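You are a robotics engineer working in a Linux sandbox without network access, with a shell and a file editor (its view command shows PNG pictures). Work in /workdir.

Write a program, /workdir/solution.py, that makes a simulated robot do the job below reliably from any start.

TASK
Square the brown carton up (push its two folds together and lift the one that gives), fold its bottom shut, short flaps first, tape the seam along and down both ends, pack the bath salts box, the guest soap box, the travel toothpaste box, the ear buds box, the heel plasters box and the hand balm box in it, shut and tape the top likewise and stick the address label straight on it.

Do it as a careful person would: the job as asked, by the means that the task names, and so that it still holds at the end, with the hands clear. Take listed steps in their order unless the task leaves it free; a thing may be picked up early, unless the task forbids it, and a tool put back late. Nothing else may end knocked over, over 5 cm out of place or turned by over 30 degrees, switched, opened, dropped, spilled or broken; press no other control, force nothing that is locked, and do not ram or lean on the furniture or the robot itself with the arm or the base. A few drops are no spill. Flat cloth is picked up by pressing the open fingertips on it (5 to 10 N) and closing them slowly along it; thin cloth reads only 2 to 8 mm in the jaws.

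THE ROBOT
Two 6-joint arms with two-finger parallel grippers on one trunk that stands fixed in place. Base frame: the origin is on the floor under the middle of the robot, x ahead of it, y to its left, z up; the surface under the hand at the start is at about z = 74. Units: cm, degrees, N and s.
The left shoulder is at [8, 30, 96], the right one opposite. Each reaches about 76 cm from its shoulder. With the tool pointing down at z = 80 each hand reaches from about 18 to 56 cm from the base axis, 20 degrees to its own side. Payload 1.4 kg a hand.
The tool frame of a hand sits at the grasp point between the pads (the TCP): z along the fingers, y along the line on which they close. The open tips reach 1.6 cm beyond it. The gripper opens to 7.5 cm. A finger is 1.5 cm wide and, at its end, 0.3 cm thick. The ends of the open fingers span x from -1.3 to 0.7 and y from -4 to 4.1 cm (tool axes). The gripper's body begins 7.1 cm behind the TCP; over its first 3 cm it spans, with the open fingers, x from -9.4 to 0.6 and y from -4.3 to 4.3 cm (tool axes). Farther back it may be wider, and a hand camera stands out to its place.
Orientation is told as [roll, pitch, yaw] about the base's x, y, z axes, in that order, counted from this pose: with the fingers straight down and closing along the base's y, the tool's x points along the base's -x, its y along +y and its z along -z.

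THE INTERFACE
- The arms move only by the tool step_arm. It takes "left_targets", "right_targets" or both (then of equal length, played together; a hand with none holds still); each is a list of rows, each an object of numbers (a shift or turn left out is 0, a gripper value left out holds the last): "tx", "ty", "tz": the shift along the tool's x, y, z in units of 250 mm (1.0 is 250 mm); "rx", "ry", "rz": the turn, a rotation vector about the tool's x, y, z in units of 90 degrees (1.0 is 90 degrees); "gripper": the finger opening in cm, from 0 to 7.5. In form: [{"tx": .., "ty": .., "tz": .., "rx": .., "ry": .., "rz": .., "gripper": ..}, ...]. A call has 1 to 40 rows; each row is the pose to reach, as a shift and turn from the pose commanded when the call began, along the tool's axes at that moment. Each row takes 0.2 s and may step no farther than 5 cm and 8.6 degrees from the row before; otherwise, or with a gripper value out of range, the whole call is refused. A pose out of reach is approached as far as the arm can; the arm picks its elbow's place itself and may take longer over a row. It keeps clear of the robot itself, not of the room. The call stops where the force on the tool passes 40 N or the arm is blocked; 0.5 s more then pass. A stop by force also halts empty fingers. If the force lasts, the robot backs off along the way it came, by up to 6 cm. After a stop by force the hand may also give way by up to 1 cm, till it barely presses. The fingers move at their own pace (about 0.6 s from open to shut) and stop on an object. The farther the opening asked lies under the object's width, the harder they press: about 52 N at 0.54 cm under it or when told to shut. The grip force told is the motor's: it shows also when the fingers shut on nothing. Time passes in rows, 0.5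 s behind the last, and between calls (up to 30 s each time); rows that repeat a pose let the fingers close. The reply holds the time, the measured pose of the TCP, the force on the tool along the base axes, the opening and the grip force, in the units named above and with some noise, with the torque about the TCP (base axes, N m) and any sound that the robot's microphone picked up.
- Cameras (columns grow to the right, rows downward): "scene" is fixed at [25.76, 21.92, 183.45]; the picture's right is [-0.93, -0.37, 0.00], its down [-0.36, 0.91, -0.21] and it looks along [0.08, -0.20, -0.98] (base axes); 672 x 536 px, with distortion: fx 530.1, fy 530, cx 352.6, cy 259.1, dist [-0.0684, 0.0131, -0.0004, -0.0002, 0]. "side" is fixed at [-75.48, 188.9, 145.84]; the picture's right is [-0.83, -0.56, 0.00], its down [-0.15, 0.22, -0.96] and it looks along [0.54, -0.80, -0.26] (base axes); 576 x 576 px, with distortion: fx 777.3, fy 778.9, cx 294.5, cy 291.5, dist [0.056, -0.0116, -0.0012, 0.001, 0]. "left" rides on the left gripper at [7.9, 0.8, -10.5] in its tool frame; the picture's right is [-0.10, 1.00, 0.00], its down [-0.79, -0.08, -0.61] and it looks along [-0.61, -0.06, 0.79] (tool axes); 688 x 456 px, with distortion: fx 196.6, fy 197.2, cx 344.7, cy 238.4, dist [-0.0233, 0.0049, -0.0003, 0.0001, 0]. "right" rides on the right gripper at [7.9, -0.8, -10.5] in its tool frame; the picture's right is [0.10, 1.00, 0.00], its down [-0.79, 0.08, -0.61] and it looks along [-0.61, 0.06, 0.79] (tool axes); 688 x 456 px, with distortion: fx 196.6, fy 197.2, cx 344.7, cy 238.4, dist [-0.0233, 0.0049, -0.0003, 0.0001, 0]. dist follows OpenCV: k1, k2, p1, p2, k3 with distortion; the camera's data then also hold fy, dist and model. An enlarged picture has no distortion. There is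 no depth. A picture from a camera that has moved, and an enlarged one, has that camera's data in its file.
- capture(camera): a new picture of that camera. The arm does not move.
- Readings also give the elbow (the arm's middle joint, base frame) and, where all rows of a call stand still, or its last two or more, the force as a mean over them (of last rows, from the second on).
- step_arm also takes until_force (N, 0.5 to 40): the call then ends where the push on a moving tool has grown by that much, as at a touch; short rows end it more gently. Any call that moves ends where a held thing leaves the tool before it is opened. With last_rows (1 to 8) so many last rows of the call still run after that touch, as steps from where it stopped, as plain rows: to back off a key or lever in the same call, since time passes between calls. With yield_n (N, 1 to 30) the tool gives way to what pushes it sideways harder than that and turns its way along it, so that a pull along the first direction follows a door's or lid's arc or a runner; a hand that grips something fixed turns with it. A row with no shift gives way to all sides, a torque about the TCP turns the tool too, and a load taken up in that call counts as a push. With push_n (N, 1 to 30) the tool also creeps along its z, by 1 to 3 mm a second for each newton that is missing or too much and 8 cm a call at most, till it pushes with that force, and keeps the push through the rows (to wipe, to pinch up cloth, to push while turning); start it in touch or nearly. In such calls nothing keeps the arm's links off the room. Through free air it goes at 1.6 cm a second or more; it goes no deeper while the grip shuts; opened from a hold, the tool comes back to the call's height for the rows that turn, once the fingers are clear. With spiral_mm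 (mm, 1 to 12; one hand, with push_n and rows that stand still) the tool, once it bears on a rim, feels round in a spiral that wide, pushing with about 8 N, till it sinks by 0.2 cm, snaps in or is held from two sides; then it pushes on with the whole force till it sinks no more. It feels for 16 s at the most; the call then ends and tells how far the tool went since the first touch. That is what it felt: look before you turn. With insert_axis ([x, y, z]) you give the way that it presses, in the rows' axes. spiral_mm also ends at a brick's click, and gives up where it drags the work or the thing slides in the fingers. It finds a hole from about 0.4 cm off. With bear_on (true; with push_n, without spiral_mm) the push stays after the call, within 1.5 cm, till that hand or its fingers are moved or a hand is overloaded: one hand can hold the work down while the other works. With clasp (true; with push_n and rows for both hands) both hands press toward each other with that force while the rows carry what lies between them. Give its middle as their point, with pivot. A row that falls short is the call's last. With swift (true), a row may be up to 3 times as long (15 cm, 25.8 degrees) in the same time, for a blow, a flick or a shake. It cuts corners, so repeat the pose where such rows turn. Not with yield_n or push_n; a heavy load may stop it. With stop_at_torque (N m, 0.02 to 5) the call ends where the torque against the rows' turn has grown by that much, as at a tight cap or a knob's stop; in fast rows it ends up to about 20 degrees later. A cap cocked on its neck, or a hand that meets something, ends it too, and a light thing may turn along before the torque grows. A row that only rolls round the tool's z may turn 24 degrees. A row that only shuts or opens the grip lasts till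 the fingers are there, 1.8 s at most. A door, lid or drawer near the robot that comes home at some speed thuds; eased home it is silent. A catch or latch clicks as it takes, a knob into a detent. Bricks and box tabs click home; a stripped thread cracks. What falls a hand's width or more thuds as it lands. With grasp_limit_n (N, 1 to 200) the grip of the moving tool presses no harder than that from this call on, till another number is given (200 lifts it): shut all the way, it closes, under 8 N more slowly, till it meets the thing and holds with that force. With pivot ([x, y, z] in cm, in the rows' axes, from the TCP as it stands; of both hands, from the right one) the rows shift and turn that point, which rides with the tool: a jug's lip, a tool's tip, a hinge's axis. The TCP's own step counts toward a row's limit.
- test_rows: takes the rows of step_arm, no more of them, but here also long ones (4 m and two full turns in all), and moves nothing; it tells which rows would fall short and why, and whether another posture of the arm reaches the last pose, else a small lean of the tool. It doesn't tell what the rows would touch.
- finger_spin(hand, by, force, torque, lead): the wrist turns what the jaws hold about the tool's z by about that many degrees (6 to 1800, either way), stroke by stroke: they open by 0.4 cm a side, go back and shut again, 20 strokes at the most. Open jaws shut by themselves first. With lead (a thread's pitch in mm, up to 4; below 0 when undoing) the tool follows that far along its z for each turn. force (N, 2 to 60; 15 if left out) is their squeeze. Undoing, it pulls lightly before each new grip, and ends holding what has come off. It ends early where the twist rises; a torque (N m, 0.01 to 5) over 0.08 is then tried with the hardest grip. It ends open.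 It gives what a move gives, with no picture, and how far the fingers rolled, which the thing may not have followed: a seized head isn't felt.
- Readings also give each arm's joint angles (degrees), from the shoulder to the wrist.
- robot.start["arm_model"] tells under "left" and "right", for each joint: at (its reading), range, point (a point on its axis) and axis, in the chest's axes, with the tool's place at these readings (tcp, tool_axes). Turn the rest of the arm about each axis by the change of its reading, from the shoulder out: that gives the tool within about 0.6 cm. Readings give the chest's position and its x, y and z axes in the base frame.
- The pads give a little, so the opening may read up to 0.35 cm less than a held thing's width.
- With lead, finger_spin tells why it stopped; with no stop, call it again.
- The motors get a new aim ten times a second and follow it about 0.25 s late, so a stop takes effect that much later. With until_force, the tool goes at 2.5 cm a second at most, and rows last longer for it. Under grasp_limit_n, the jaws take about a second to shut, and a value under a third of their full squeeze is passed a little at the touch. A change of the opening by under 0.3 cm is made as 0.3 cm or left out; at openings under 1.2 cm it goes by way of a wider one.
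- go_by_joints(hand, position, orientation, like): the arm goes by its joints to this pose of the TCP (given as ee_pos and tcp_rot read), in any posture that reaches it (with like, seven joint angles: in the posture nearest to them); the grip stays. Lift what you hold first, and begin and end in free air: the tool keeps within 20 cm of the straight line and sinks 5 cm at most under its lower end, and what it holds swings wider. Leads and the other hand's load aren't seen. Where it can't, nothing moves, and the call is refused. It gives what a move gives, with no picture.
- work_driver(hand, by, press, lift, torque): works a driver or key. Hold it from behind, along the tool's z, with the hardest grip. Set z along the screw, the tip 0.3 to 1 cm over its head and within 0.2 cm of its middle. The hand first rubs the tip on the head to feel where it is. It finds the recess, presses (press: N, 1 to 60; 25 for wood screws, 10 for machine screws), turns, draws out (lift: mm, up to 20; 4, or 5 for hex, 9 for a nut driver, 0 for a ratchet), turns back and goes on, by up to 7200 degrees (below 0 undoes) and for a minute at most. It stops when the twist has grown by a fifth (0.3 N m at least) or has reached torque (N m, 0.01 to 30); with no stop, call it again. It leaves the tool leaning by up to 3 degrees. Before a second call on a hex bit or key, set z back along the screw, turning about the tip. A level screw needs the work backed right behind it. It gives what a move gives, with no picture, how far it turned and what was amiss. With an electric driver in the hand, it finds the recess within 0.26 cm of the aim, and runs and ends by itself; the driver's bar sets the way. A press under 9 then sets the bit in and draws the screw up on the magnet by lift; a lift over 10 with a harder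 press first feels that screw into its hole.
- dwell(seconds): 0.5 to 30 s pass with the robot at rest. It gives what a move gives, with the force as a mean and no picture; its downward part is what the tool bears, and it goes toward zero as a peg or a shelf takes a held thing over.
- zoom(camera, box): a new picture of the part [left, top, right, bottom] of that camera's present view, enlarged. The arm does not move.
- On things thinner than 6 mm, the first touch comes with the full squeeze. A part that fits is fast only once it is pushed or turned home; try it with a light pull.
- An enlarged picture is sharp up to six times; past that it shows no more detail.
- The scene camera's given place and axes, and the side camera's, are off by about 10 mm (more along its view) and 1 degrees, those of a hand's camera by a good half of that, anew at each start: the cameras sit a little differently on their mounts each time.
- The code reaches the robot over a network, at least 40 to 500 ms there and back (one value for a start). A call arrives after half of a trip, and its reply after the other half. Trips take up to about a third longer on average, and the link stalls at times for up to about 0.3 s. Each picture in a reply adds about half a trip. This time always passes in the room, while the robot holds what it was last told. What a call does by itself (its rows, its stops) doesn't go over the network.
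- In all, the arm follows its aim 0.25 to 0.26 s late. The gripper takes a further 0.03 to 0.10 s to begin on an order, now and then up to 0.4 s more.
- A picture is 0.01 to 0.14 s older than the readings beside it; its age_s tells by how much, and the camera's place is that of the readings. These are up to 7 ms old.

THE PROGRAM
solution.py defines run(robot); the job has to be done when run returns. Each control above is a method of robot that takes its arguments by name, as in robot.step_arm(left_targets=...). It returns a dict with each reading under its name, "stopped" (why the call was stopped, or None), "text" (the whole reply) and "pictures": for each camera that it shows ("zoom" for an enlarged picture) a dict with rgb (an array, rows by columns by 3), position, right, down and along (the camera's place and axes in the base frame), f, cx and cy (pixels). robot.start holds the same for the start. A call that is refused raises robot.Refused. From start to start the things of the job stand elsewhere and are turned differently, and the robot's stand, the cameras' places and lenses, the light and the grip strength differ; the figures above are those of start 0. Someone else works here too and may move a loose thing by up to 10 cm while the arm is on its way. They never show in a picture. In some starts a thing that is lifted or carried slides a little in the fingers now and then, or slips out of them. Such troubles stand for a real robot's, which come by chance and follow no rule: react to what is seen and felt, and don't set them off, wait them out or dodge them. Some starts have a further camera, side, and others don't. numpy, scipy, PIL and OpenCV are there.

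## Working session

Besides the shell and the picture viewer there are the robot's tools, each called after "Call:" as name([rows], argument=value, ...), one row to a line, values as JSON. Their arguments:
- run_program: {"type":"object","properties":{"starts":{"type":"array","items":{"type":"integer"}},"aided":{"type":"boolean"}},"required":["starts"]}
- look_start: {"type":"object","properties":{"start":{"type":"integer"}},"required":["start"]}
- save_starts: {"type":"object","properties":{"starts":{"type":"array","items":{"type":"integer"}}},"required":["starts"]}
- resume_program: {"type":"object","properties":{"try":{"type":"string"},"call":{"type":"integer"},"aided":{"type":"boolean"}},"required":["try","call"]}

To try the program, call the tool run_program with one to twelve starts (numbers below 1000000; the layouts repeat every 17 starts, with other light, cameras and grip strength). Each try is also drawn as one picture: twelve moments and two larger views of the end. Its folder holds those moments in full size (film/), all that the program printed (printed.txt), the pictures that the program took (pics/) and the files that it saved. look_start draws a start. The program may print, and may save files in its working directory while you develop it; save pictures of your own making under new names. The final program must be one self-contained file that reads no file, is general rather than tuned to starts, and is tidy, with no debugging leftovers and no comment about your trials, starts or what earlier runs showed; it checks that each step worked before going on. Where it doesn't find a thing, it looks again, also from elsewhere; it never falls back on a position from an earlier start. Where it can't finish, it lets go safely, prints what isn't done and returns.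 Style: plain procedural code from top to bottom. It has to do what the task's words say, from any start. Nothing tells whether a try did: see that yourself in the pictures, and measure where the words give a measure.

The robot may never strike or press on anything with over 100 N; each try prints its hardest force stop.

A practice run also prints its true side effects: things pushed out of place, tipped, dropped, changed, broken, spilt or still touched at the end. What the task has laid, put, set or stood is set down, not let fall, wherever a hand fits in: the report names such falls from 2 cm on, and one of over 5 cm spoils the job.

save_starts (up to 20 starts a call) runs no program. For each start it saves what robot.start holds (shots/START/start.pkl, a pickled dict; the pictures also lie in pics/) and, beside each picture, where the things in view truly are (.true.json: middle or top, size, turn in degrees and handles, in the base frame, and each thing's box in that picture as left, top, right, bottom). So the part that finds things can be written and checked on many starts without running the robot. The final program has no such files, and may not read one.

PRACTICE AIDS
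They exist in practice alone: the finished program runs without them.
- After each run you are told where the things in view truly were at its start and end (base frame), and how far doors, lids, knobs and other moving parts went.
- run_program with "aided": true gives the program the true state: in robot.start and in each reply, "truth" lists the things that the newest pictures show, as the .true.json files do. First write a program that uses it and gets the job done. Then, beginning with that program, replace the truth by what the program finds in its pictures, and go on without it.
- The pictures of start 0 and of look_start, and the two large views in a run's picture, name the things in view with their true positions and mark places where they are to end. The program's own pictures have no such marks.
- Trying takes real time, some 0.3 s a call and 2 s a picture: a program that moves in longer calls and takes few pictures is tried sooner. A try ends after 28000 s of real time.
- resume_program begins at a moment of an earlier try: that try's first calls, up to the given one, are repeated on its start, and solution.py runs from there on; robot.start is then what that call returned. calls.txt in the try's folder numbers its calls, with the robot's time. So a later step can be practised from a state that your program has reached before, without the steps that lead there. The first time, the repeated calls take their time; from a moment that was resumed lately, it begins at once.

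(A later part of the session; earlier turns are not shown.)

View /workdir/tmp/a.png

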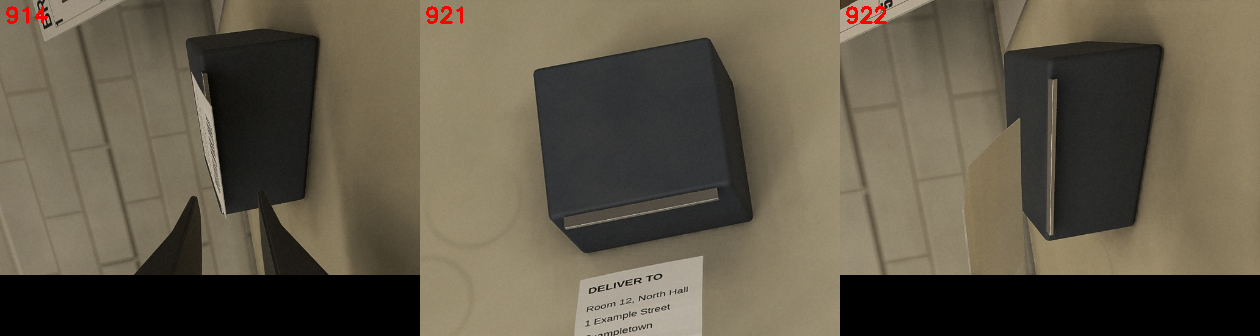

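```bash
cd /workdir && wc -l src/*.py && cat src/pack.py
```

```text
   320 src/dev.py
   418 src/find.py
   295 src/fold.py
   150 src/job.py
   172 src/kin.py
    75 src/label.py
   220 src/motion.py
   337 src/pack.py
   190 src/plan.py
   327 src/see.py
   159 src/shapes.py
   161 src/square.py
   268 src/tape.py
   177 src/turn.py
  3269 total


# ---------------------------------------------------------------- moving and packing the boxes

# Each box's slot, in the order of packing: x, y, the box that lies under it, and its turn.
# Tall boxes stay near the middle, clear of the short flaps as these swing in.
SLOTS = {"heel plasters box": (7.0, 3.5, None, 0), "travel toothpaste box": (-4.8, -3.1, None, 0),
         "guest soap box": (6.5, -2.3, None, 0), "bath salts box": (-1.1, 3.5, None, 0),
         "hand balm box": (-0.2, -4.3, "travel toothpaste box", 0), "ear buds box": (-0.5, 2.9, "bath salts box", 90)}
FLOOR, RELEASE_HEIGHT, BOX_SQUEEZE = -4.5, 1.2, 14


def box_size(name):
    return np.array(BOX_SIZES[name])


def box_block(name, pose):
    return block(pose[0], box_size(name) / 2, pose[1])


def box_balls(name):
    """Balls along a box's edges, in its own frame."""
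    half = box_size(name) / 2 - 0.3
    steps = vec(*grid(np.linspace(-1, 1, 7), (-1, 0, 1), (-1, 1)))
    return np.array([(*(step * half), 0.3) for step in steps if (abs(step) == 1).sum() > 1])


def box_grips(name):
    """Ways to hold a box from above, in its own frame: anywhere along it, leaning, and across either side that fits."""
    length, width, height = box_size(name)
    place, lean, yaw = grid(np.linspace(-1, 1, 7), range(-72, 73, 6), range(0, 360, 180 if length > 6 else 90))
    R = aim(yaw, lean)
    tip = toward(yaw) * (place * (np.where(yaw % 180, width, length) / 2 - 1.5))[:, None] + (height / 2 - 1.4) * Z
    return tip - R @ TIP, R


def grip_width(name, grip):
    return abs(grip[1][..., 1]) @ box_size(name)


def swayed(pose, grips, yaws, tilts):
    """The box's poses when it is turned a little about the grip, as the jaws will set it straight, and what that costs."""
    yaw, tilt = grid(yaws, tilts)
    across = axes_of(np.cross(grips[1][:, :, 1], Z), grips[1][:, :, 1], Z)[:, None]
    R = across @ turn(Z, yaw) @ turn(X, tilt) @ transposed(across)
    pivot = point_of(grips, TIP)[:, None] * (1, 1, 0)
    return compose(pose, (pivot - apply(R, pivot), R)), abs(yaw) / 45 + abs(tilt) / 25


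def best_of_each(poses, scores):
    chosen = np.arange(len(scores)), scores.argmax(1)
    return pick(poses, chosen), scores[chosen]


def away_from(hand, place):
    return unit((place - arm_base(hand)) * (1, 1, 0))


def table_options(hand, name, pose, grips, yaws=(0,), tilts=(0,), without=()):
    """For each grip the hand's best pose at a box on the table, and its score."""
    boxes, cost = swayed(pose, grips, yaws, tilts)
    poses = compose(boxes, (grips[0][:, None], grips[1][:, None]))
    local = hand_balls(7.5)
    margins = np.minimum.reduce([margin(hand, poses, local, room(name, *without)[1:]), slack(hand, shifted(poses, 4 * Z)) / 6 + 0.5,
                                 slack(hand, shifted(poses, away_from(hand, pose[0]))) / 6 + 0.5])
    fine = margins > -1
    balls = moved(local, pick(poses, fine))
    margins[fine] = np.minimum.reduce([margins[fine], 0.8 + clearance(balls, [TABLE_TOP]), 1.0 + 2 * clearance(balls, [box_block(name, pose)])])
    # Where the jaws meet the box askew, both have to land well short of its ends.
    seen = compose(invert(pose), poses)
    skew = np.minimum(abs(seen[1][..., :2, 1]).min(-1), 0.7)
    lengthwise = abs(np.cross(grips[1][:, :, 1], Z))
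    to_end = (lengthwise * (box_size(name) / 2 - abs(point_of(grips, TIP)))).sum(-1)[:, None]
    short = 1.4 + grip_width(name, grips)[:, None] / 2 * skew / np.sqrt(1 - skew ** 2) - to_end
    return best_of_each(poses, np.minimum(margins, 1.5) - cost - 4 * np.maximum(short, 0))


def deck():
    """The open carton's frame for packing: at its floor, x to the robot's right."""
    along = -seam_direction()
    return S.pose["carton"][0] + FLOOR * Z, axes_of(along, np.cross(Z, along), Z)


def slot_pose(name, above=0.0):
    x, y, under, yaw = SLOTS[name]
    z = box_size(under)[2] if under else 0.0
    return compose(deck(), (vec(x, y, z + above + box_size(name)[2] / 2), turn(Z, yaw)))


def shaft(*without):
    """The room's blocks, with the open carton's walls and flaps made thick outward."""
    rim = HIGH + FLAP - FLOOR
    walls = [block(side * (inner + 1.2) + rim / 2 * Z, (LONG + WIDE - inner + 1) * (1 - abs(side) - Z) + 1.2 * abs(side) + rim / 2 * Z)
             for axis, inner in ((X, LONG - WALL), (Y, WIDE - WALL)) for side in (axis, -axis)]
    return room(*CARTON_PARTS, *without) + blocks_at(deck(), walls)


def slot_options(name, grips):
    """For each grip the right hand's best pose to let go of a box in its slot, and its score."""
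    boxes, cost = swayed(slot_pose(name, RELEASE_HEIGHT), grips, (0,), range(-24, 25, 3))
    poses = compose(boxes, (grips[0][:, None], grips[1][:, None]))
    margins = np.minimum(margin("right", poses, hand_balls(grip_width(name, grips).max() + 0.7), shaft(name)),
                         slack("right", shifted(poses, 5 * Z)) / 6 + 0.5)
    return best_of_each(poses, np.minimum(margins, 1.5) - 0.2 * cost - 0.03 * norm(grips[0][:, None, :2]))


def take_box(hand, name, pose, grip):
    fingers(**{hand: 7.5})
    go(hand, shifted(pose, 4 * Z))
    pose = compose(seen_from(hand, name), pose)
    S.awkward.add(name)
    move(**{hand: [shifted(pose, 3 * Z), pose]}, step=1.0, hold=1)
    require(norm(falls_short(hand)) < 1.5, f"the hand does not get at the {name}")
    fingers(7, **{hand: 0}, grasp_limit_n=BOX_SQUEEZE)
    dbg('gap', gap(hand), grip_width(name, grip), falls_short(hand))
    require(-0.9 < gap(hand) - grip_width(name, grip) < 1.2, f"the fingers missed the {name}")
    S.awkward.discard(name)
    take_up(hand, name, grip, box_balls(name))
    S.taken_at = pose
    lift(4 * Z, hand, step=1.0)


def ease_of_taking(name, pose, *without):
    return max(table_options(hand, name, pose, box_grips(name), (0, -24, 24), (0, -12, 12), without)[1].max() for hand in HANDS)


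def plan_pulls(name):
    """Ways to swing a box round by hooking the fingers over a side near one end: their worth, the ease of taking it
    then, the hand, its poses and the box's last pose."""
    start, (length, width, height), plans = S.pose[name], box_size(name), []
    lever, obstacles = length / 2 - 1.7, room(name, *CARTON_PARTS * int(S.shear < 55))[1:]
    lean, skew, roll = grid(range(0, 61, 6), range(-30, 31, 15), range(0, 360, 30))
    for hand, end, side in itertools.product(HANDS, (1, -1), (1, -1)):
        R = aim(90 * side + skew, lean, roll)
        hooks = vec(end * lever, side * (width / 2 + 0.5), height / 2) - R[:, :, 2] / R[:, 2:, 2] - R @ TIP, R
        poses = compose(start, hooks)
        first = np.minimum.reduce([margin(hand, poses, hand_balls(0), room(name)),
                                   slack(hand, shifted(poses, away_from(hand, start[0]))) / 6 + 0.5,
                                   1 + 5 * clearance(moved(hand_balls(0, -2.0), poses), [box_block(name, start)])])
        for swing in (25, 40, 55) if first.max() > 0.2 else ():
            pivot, turns = -end * (length ** 2 + width ** 2) / 14 / lever * X, turn(Z, -end * side * np.linspace(0, swing, 4))
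            boxes = compose(start, (pivot - turns @ pivot, turns))
            target = pick(boxes, -1)
            margins = np.minimum(first, margin(hand, compose(target, hooks), hand_balls(0), room(name)))
            scores = 2 * np.minimum(margins, 1.2) - abs(skew) / 60 - lean / 100
            if margins.max() > 0.2 and clearance(moved(box_balls(name), target), obstacles) > 0.5:
                ease = ease_of_taking(name, target)
                plans.append((scores.max() + 2 * ease - swing / 150, ease, hand, compose(boxes, pick(hooks, scores.argmax())), target))
    return plans


def pull_round(name, hand, poses, target):
    dbg('pull', name, hand, desc(hand, pick(poses, 0)), desc(hand, pick(poses, -1)), target[0], heading_of(target[1][:, 0]))
    fingers(**{hand: 0})
    go(hand, shifted(pick(poses, 0), 4 * Z))
    path = list(zip(*compose(seen_from(hand, name), poses)))
    move(**{hand: [shifted(path[0], 3 * Z), *path, shifted(path[-1], 4 * Z)]}, step=0.7, swing=4.0)
    note(name, target)
    stand_by(hand)
    track()
    relocate(name)
    S.awkward.discard(name)


def make_takeable(name):
    relocate(name)
    for _ in range(3):
        ease = -9.0 if name in S.awkward else ease_of_taking(name, S.pose[name])
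        plans = [plan for plan in plan_pulls(name) if plan[1] > ease + 0.3] if ease < 0.6 else []
        if not plans:
            return
        pull_round(name, *max(plans, key=lambda plan: plan[0])[2:])


def plan_shifts(name, targets):
    """Ways to take a box to one of some places on the table: their worth and least score, the hand, grip, poses and target."""
    grips, plans = box_grips(name), []
    for hand in HANDS:
        takes, scores = table_options(hand, name, S.pose[name], grips, (0, -12, 12, -24, 24), (0, -12, 12, -24, 24))
        best = np.argsort(0.1 * norm(grips[0][:, :2]) - scores)[:100]
        taking = scores[best] + 2 * np.minimum(scores[best], 0) - 0.1 * norm(grips[0][best, :2])
        for (target, worth), half_turn in itertools.product(targets if scores.max() > -1.5 else (), (0, 180)):
            target = target[0], target[1] @ turn(Z, half_turn)
            sets, also = table_options(hand, name, target, pick(grips, best))
            total = taking + worth + 0.3 * also + 3 * np.minimum(also, 0.5)
            k = total.argmax()
            plans.append((total[k], min(scores[best[k]], also[k]), hand, pick(grips, best[k]), pick(takes, best[k]), pick(sets, k), target))
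    return plans


def set_box_down(hand, pose, target):
    go(hand, shifted(pose, 3 * Z))
    move(**{hand: [with_tip(pose, -1.5 * Z)]}, step=0.8, hold=1)
    let_go(hand, target, 7.5)
    lift(4 * Z, hand)
    stand_by(hand)


def shift_box(name, plans):
    hand, grip, taking, setting, target = max(plans, key=lambda plan: plan[0])[2:]
    dbg('shift', name, hand, np.array(max(plans, key=lambda plan: plan[0])[:2]), desc(hand, taking), desc(hand, setting), target[0])
    take_box(hand, name, taking, grip)
    set_box_down(hand, setting, target)
    relocate(name)


def lying(name, x, y, yaw):
    return vec(x, y, TABLE + box_size(name)[2] / 2), turn(Z, yaw)


def plan_packing(name, pose, grips, releases, scores):
    """The grip and the poses with which the right hand best takes a box from a pose to its slot, and what that loses."""
    plans = []
    for half_turn in (0, 180):
        takes, also = table_options("right", name, (pose[0], pose[1] @ turn(Z, half_turn)), grips)
        total = 3 * (scores - scores.max()) + np.minimum(also - 1.0, 0) + 1.0
        k = total.argmax()
        plans.append((total[k], pick(grips, k), pick(takes, k), pick(releases, k)))
    return max(plans, key=lambda plan: plan[0])


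def slot_choices(name):
    grips = box_grips(name)
    releases, scores = slot_options(name, grips)
    best = np.argsort(-scores)[:30]
    return pick(grips, best), pick(releases, best), scores[best]


def staging_places(name, choices):
    places = [lying(name, *place) for place in zip(*grid((40, 44, 48), (3, 7, 11), range(0, 180, 20)))]
    places = [place for place in places if clearance(moved(box_balls(name), place), room(name)[1:]) > 1.5]
    return [(place, plan_packing(name, place, *choices)[0]) for place in places]


def put_in_slot(name, release):
    """Lower the box that the right hand holds into its slot, also if it has slid in the fingers."""
    rim, planned = S.pose["carton"][0][2] + HIGH + FLAP, S.grip["right"]
    way_in = way_out("right", release, riding("right"), shaft(), Z, lambda pose: pose[0][2] > rim + 8)
    go("right", way_in[-1])
    look_in_hand("right")
    grip = S.grip["right"]
    if norm(grip[0] - planned[0]) > 0.7 or angle_between(grip[1], planned[1]) > 7:
        releases, scores = slot_options(name, (grip[0][None], grip[1][None]))
        dbg('slid', grip[0] - planned[0], angle_between(grip[1], planned[1]), scores[0])
        require(scores[0] > -0.5, f"the {name} has slid in the fingers")
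        release = pick(releases, 0)
        way_in = way_out("right", release, riding("right"), shaft(), Z, lambda pose: pose[0][2] > rim + 8)
    move(right=way_in[::-1], step=1.0, swing=4.0, hold=1)
    dbg(contents(name), 'hand off', where('right')[0] - release[0])
    opening = gap("right") + 0.8
    let_go("right", slot_pose(name), opening)
    S.packed.add(name)
    dbg(contents(name))
    move(right=way_out("right", release, hand_balls(opening), shaft(name), Z, lambda pose: pose[0][2] > rim + 3)[1:], step=1.5)


def seen_inside(name, pose, size, least):
    """Whether a box's colours cover a share of a block's top in the open carton, as far as the camera overhead can look in."""
    view = shoot("scene", surroundings("carton"))[0]
    top = point_of(pose, vec(*np.meshgrid(*2 * [np.linspace(-0.4, 0.4, 15)]), 0.5) * size)
    eye, rim = view_pose(view)[0], S.pose["carton"][0][2] + HIGH + FLAP
    at_rim = point_of(invert(S.pose["carton"]), top + (eye - top) * (rim - top[..., 2:]) / (eye[2] - top[..., 2:]))
    coloured, in_sight = colour_votes([view], top, THINGS[name].colours)[(abs(at_rim[..., :2]) < (LONG - 1, WIDE - 1)).all(-1)].sum(0)
    dbg('inside', name, 100 * coloured / (in_sight + 0.001), in_sight)
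    return coloured >= least * in_sight


def pack_box(name):
    lost = name == S.on_the_way and name not in S.pose and not S.held
    if lost and seen_inside(name, deck(), vec(2 * LONG, 2 * WIDE, 8), 0.04):
        S.packed.add(name)
        print(f"The {name} has fallen into the carton.")
        return
    if name not in S.packed:
        make_takeable(name)
        choices = slot_choices(name)
        if plan_packing(name, S.pose[name], *choices)[0] < 0.5:
            plans = plan_shifts(name, staging_places(name, choices))
            require(plans, f"no hand reaches the {name}")
            shift_box(name, plans)
        score, grip, taking, release = plan_packing(name, S.pose[name], *choices)
        dbg('pack', name, score, choices[2][0], grip[0], desc('right', taking), desc('right', release))
        take_box("right", name, taking, grip)
        S.on_the_way = name
        put_in_slot(name, release)
        stand_by("right")
    track()
    dbg(contents())
    if not seen_inside(name, slot_pose(name), box_size(name), 0.2):
        S.packed.discard(name)
        forget(name)
        raise Trouble(f"the {name} is not seen in its slot")


def work_area():
    """Blocks over the places that the carton, the gun and the hands will need."""
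    area = [block((49, -8, TABLE), (17, 19, 6)), block((48, -9, TABLE), (26, 8, 6), turn(Z, -29)),
            block(PACKING_SPOT[0], (15, 12, 6), turn(Z, PACKING_SPOT[1])), block((44, 7, TABLE), (10, 10, 6))]
    for place, heading in way_to_squaring_place(3) if S.shear < 55 else ():
        area += [block(place + 7.5 * toward(heading), half, turn(Z, heading)) for half in ((19.5, 13.2, 6), (24.5, 8, 6))]
    return area


def stays_in_reach(name, pose):
    """Whether a hand can take a box from this pose once the carton stands open for packing."""
    carton, shut = standing(*PACKING_SPOT[0][:2], PACKING_SPOT[1], "top"), {(face, "bottom"): 90.0 for face in SHORT_FACES + LONG_FACES}
    return supposing(carton, lambda: ease_of_taking(name, pose), shut) > 0.45


def free_places(name):
    """Poses for a box beside the work, where the table is seen to be bare, and what each is worth."""
    view, found = shoot("scene")[0], []
    for x, y in zip(*grid(range(20, 70, 4), range(-60, 61, 4))):
        hand = "left" if y > 0 else "right"
        pose = lying(name, x, y, heading_of(vec(x, y, 0) - arm_base(hand)))
        balls = moved(box_balls(name), pose)
        bare = colour_votes([view], vec(*np.meshgrid(x + np.arange(-4, 5), y + np.arange(-4, 5)), TABLE), "table")[..., 0].mean()
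        free = min(clearance(balls, room(name)[1:]) - 2, clearance(balls, work_area()))
        if free > 0.5 and bare > 0.7 and x > S.near_edge + 2:
            found.append((pose, min(free, 3) / 3 - norm(pose[0] - S.pose[name][0]) / 50 - abs(norm(pose[0] - arm_base(hand)) - 48) / 30))
    return sorted(found, key=lambda one: -one[1])


def move_aside(name):
    make_takeable(name)
    places = free_places(name)
    sides = [[place for place in places if place[0][0][1] * side > 0][:6] for side in SIDE.values()]
    places = [place for place in sides[0] + sides[1] if stays_in_reach(name, place[0])]
    plans = [plan for plan in plan_shifts(name, places) if plan[1] > -0.5]
    dbg('aside', name, len(places), len(plans))
    if plans:
        shift_box(name, plans)


def in_the_way(name):
    """Whether a box lies in the way of the work, or would get out of reach behind it."""
    return clearance(moved(box_balls(name), S.pose[name]), work_area()) < 0 or not stays_in_reach(name, S.pose[name])
```

```bash
cd /workdir && cat src/label.py src/job.py
```

```text
# ---------------------------------------------------------------- the address label

LABEL_PINCH, LABEL_OFF_SEAM = -4.2, 3.8
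LABEL_BALLS = np.array([(x, y, -0.3 * (y + 4), 1.5) for x in (-2.5, 2.5) for y in (-1.5, 1.5, 4.5)])


def label_place():
    """The label's pose on the shut carton: beside the seam and along it."""
    along = -seam_direction()
    return S.pose["carton"][0] + (HIGH + WALL / 2) * Z + LABEL_OFF_SEAM * np.cross(Z, along), axes_of(np.cross(along, Z), along, Z)


def take_label():
    """Pinch the end of the label that stands out of the feeder, and draw it off."""
    relocate("label")
    slant, lean, roll = grid(range(-40, 41, 5), (66, 72, 78), (90, -90))
    R = aim(90 + slant, lean, roll)
    grips, pose = (LABEL_PINCH * Y - R @ TIP, R), S.pose["label"]
    stages = [pose, shifted(pose, -11 * pose[1][:, 1] + Z), shifted(label_place(), 1.3 * Z)]
    margins = np.minimum.reduce([slack("left", compose(stage, grips)) / 6 for stage in stages]
                                + [margin("left", compose(stage, grips), hand_balls(3.0, -1.0), room("label")) for stage in stages[:2]])
    k = np.argmax(np.minimum(margins, 1.5) - abs(slant) / 60 + lean / 60)
    grip = pick(grips, k)
    dbg('label', margins[k], slant[k], lean[k], roll[k])
    fingers(left=3.0)
    go("left", shifted(compose(pose, grip), -5 * pose[1][:, 1]))
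    stayed("label")
    pose = S.pose["label"]
    move([compose(pose, grip)], step=0.8, hold=1)
    settle(left=compose(pose, grip))
    fingers(6, left=0)
    S.blocks["feeder"] = S.blocks["label"][1:]
    take_up("left", "label", grip, LABEL_BALLS)
    move([compose(shifted(pose, -back * pose[1][:, 1] + up * Z), grip) for back, up in ((3, 0.3), (11, 1), (13, 8))], step=0.6)
    note("label", pose)
    if still_there("label"):
        empty_hand("left")
        del S.blocks["feeder"]
        raise Trouble("the label stayed on the feeder")
    forget("label")


def stick_label():
    """Lay the label's free end on the carton, press it on, let go of the other end and wipe it all down."""
    target = label_place()
    pose = compose(shifted(target, 1.3 * Z), S.grip["left"])
    go("left", shifted(pose, 6 * Z))
    settle(left=shifted(pose, 6 * Z))
    lift(-6 * Z, "left", step=0.6)
    wipe = [target[1] @ vec(x, y - 2.5, 0) for x, y in ((0, 4.8), (2.4, 4.8), (2.4, -4.8), (0, -4.8), (0, 4.8), (-2.4, 4.8), (-2.4, -4.8))]
    press, least = best_touch("right", point_of(target, vec(0, 2.5, 0.5)), Z, body_balls("left", pose, hand_balls(2)), wipe)
    dbg('press', least, desc('right', press))
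    fingers(right=0)
    go("right", shifted(press, 4 * Z))
    move(right=[press, with_tip(press, -12 * Z)], step=0.6, hold=2)
    let_go("left", target, 1.6)
    del S.blocks["label"]
    move([shifted(pose, -4 * target[1][:, 1]), shifted(pose, -6 * target[1][:, 1] + 7 * Z)], step=0.8)
    spots = [shifted(press, by) for by in wipe]
    holding = press_down([roller_spot(9.5, ROLLER_RADIUS - 0.5) + side * target[1][:, 0] for side in (0, 4, -4)], spots, 20)
    move(right=[with_tip(spot, -6 * Z) for spot in [press] + spots] + [spots[-1], shifted(spots[-1], 4 * Z)], step=0.8)
    ease_off(holding)
    stand_by("right")


def check_label():
    track()
    S.pose["label"] = place = label_place()
    views, blocks, S.blocks = views_of("label"), S.blocks, {}
    fit = snap_to_edges(views, ["label"], {"label": 2 * ON_TABLE})["label"]
    S.blocks = blocks
    dbg('label fit', 100 * fit, angle_between(S.pose["label"][1], place[1]), S.pose['label'][0] - place[0])
    require(fit > 0.5 and angle_between(S.pose["label"][1], place[1]) < 10, "the label does not lie straight on the carton")


# ---------------------------------------------------------------- the job

def keep_watch():
    """Look anew at whatever no longer seems to lie where it was."""
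    view = shoot("scene")[0]
    for name in ("gun", *SLOTS):
        if name in S.pose and name not in S.packed:
            quality, in_sight = likeness([without_others(view, name)], name)[:, 0]
            if in_sight > 0.3 and quality < 0.38:
                relocate(name)


def clear_table():
    for _ in range(2):
        keep_watch()
        for name in sorted(SLOTS, key=lambda name: -abs(S.pose[name][0][1] + 7)):
            if in_the_way(name):
                move_aside(name)


def facing_up():
    """1 if the carton's top is up, -1 if its bottom is, 0 if it lies on a wall."""
    return round(S.pose["carton"][1][2, 2])


def stand_upside_down():
    if facing_up() == 0:
        raise_carton("bottom", UPSIDE_DOWN_SPOTS)
        stand_by("left")
        track()
    require(facing_up() == -1, "the carton does not stand on its top")


def set_square():
    carry_by_short_flaps("bottom", spot_pose(UPSIDE_DOWN_SPOTS[0], "bottom"))
    stand_by(*HANDS)
    track()
    require(abs(S.shear - 90) < 9, "the carton is not square")


def fold_long_flaps(end):
    if not shut_enough(end):
        slide_carton(end, seam_spot(end))
        break_long_flaps(end)
    look_at_flaps(LONG_FACES, end)
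    require(shut_enough(end), "the long flaps stand too far open")


def turn_over():
    if facing_up() == -1:
        lay_on_side(LYING_SPOTS)
        stand_by("right")
        track()
    if facing_up() == 0:
        raise_carton("top", UPRIGHT_SPOTS)
        stand_by("left")
        track()
    require(facing_up() == 1, "the carton does not stand upright")
    slide_carton("top", spot_pose(PACKING_SPOT, "top"))


def shut_short_top_flaps():
    for name in SLOTS:
        forget(name)
    fold_short_flaps("top")


def put_label_on():
    if "feeder" not in S.blocks:
        take_label()
    if "left" in S.held:
        stick_label()
    check_label()


STEPS = [("find the things", survey), ("lay the tape gun ready", turn_gun), ("make room", clear_table), ("square the carton up", square_up),
         ("stand the carton on its top", stand_upside_down), ("set the carton square", set_square),
         ("fold the short bottom flaps", fold_short_flaps, "bottom"), ("fold the long bottom flaps", fold_long_flaps, "bottom"),
         ("tape the bottom", tape_seam, "bottom"), ("turn the carton over", turn_over),
         *((f"pack the {name}", pack_box, name) for name in SLOTS),
         ("fold the short top flaps", shut_short_top_flaps), ("fold the long top flaps", fold_long_flaps, "top"),
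         ("tape the top", tape_seam, "top"), ("stick the label on", put_label_on), ("put the tape gun back", return_gun)]


def release(hand):
    """After a mishap: note what has slipped out of a hand, let go of a pinched flap and draw the hand back."""
    if S.held.get(hand, "label") != "label" and gap(hand) < 1.2:
        empty_hand(hand)
        fingers(**{hand: 3.0}, grasp_limit_n=200)
    elif hand not in S.held and S.now[hand + "_grip_force"] > 5 and gap(hand) > 0.1:
        fingers(**{hand: min(gap(hand) + 2.5, 7.5)}, grasp_limit_n=200)
    if clearance(moved(riding(hand), where(hand)), room()) < 2.5:
        draw_back(hand)


def put_back(hand):
    """Set what a hand holds down where it was taken from, and stand by."""
    name = S.held.get(hand)
    if name == "gun":
        lay_gun(S.former[name])
    elif name in SLOTS:
        set_box_down(hand, S.taken_at, S.former[name])
    stand_by(hand)


def take_stock():
    if S.seen:
        track()
        for name in ("gun", *SLOTS):
            if name not in S.pose and name not in S.packed:
                search(name)
        keep_watch()


def worked(step, *details):
    try:
        step(*details)
        return True
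    except Exception as trouble:
        dbg(trouble_text(trouble))
        print(f"Trouble: {trouble}")
        return False


def recover():
    for step, *details in [(rest, 1.0)] + [(step, hand) for step in (release, put_back) for hand in HANDS] + [(take_stock,)]:
        worked(step, *details)


def attempt(step, *details):
    """Do a step; after a mishap, get the hands free, look at things anew and try again."""
    for _ in range(5):
        if worked(step, *details):
            return True
        recover()
    return False


def run(robot):
    begin(robot)
    begin_seeing()
    for k, (_, step, *details) in enumerate(STEPS):
        if not attempt(step, *details):
            print("Not done: " + "; ".join(what for what, *_ in STEPS[k:]))
            if S.home and step is not return_gun:
                attempt(return_gun)
            return
    print("The parcel is packed, taped and labelled.")
```

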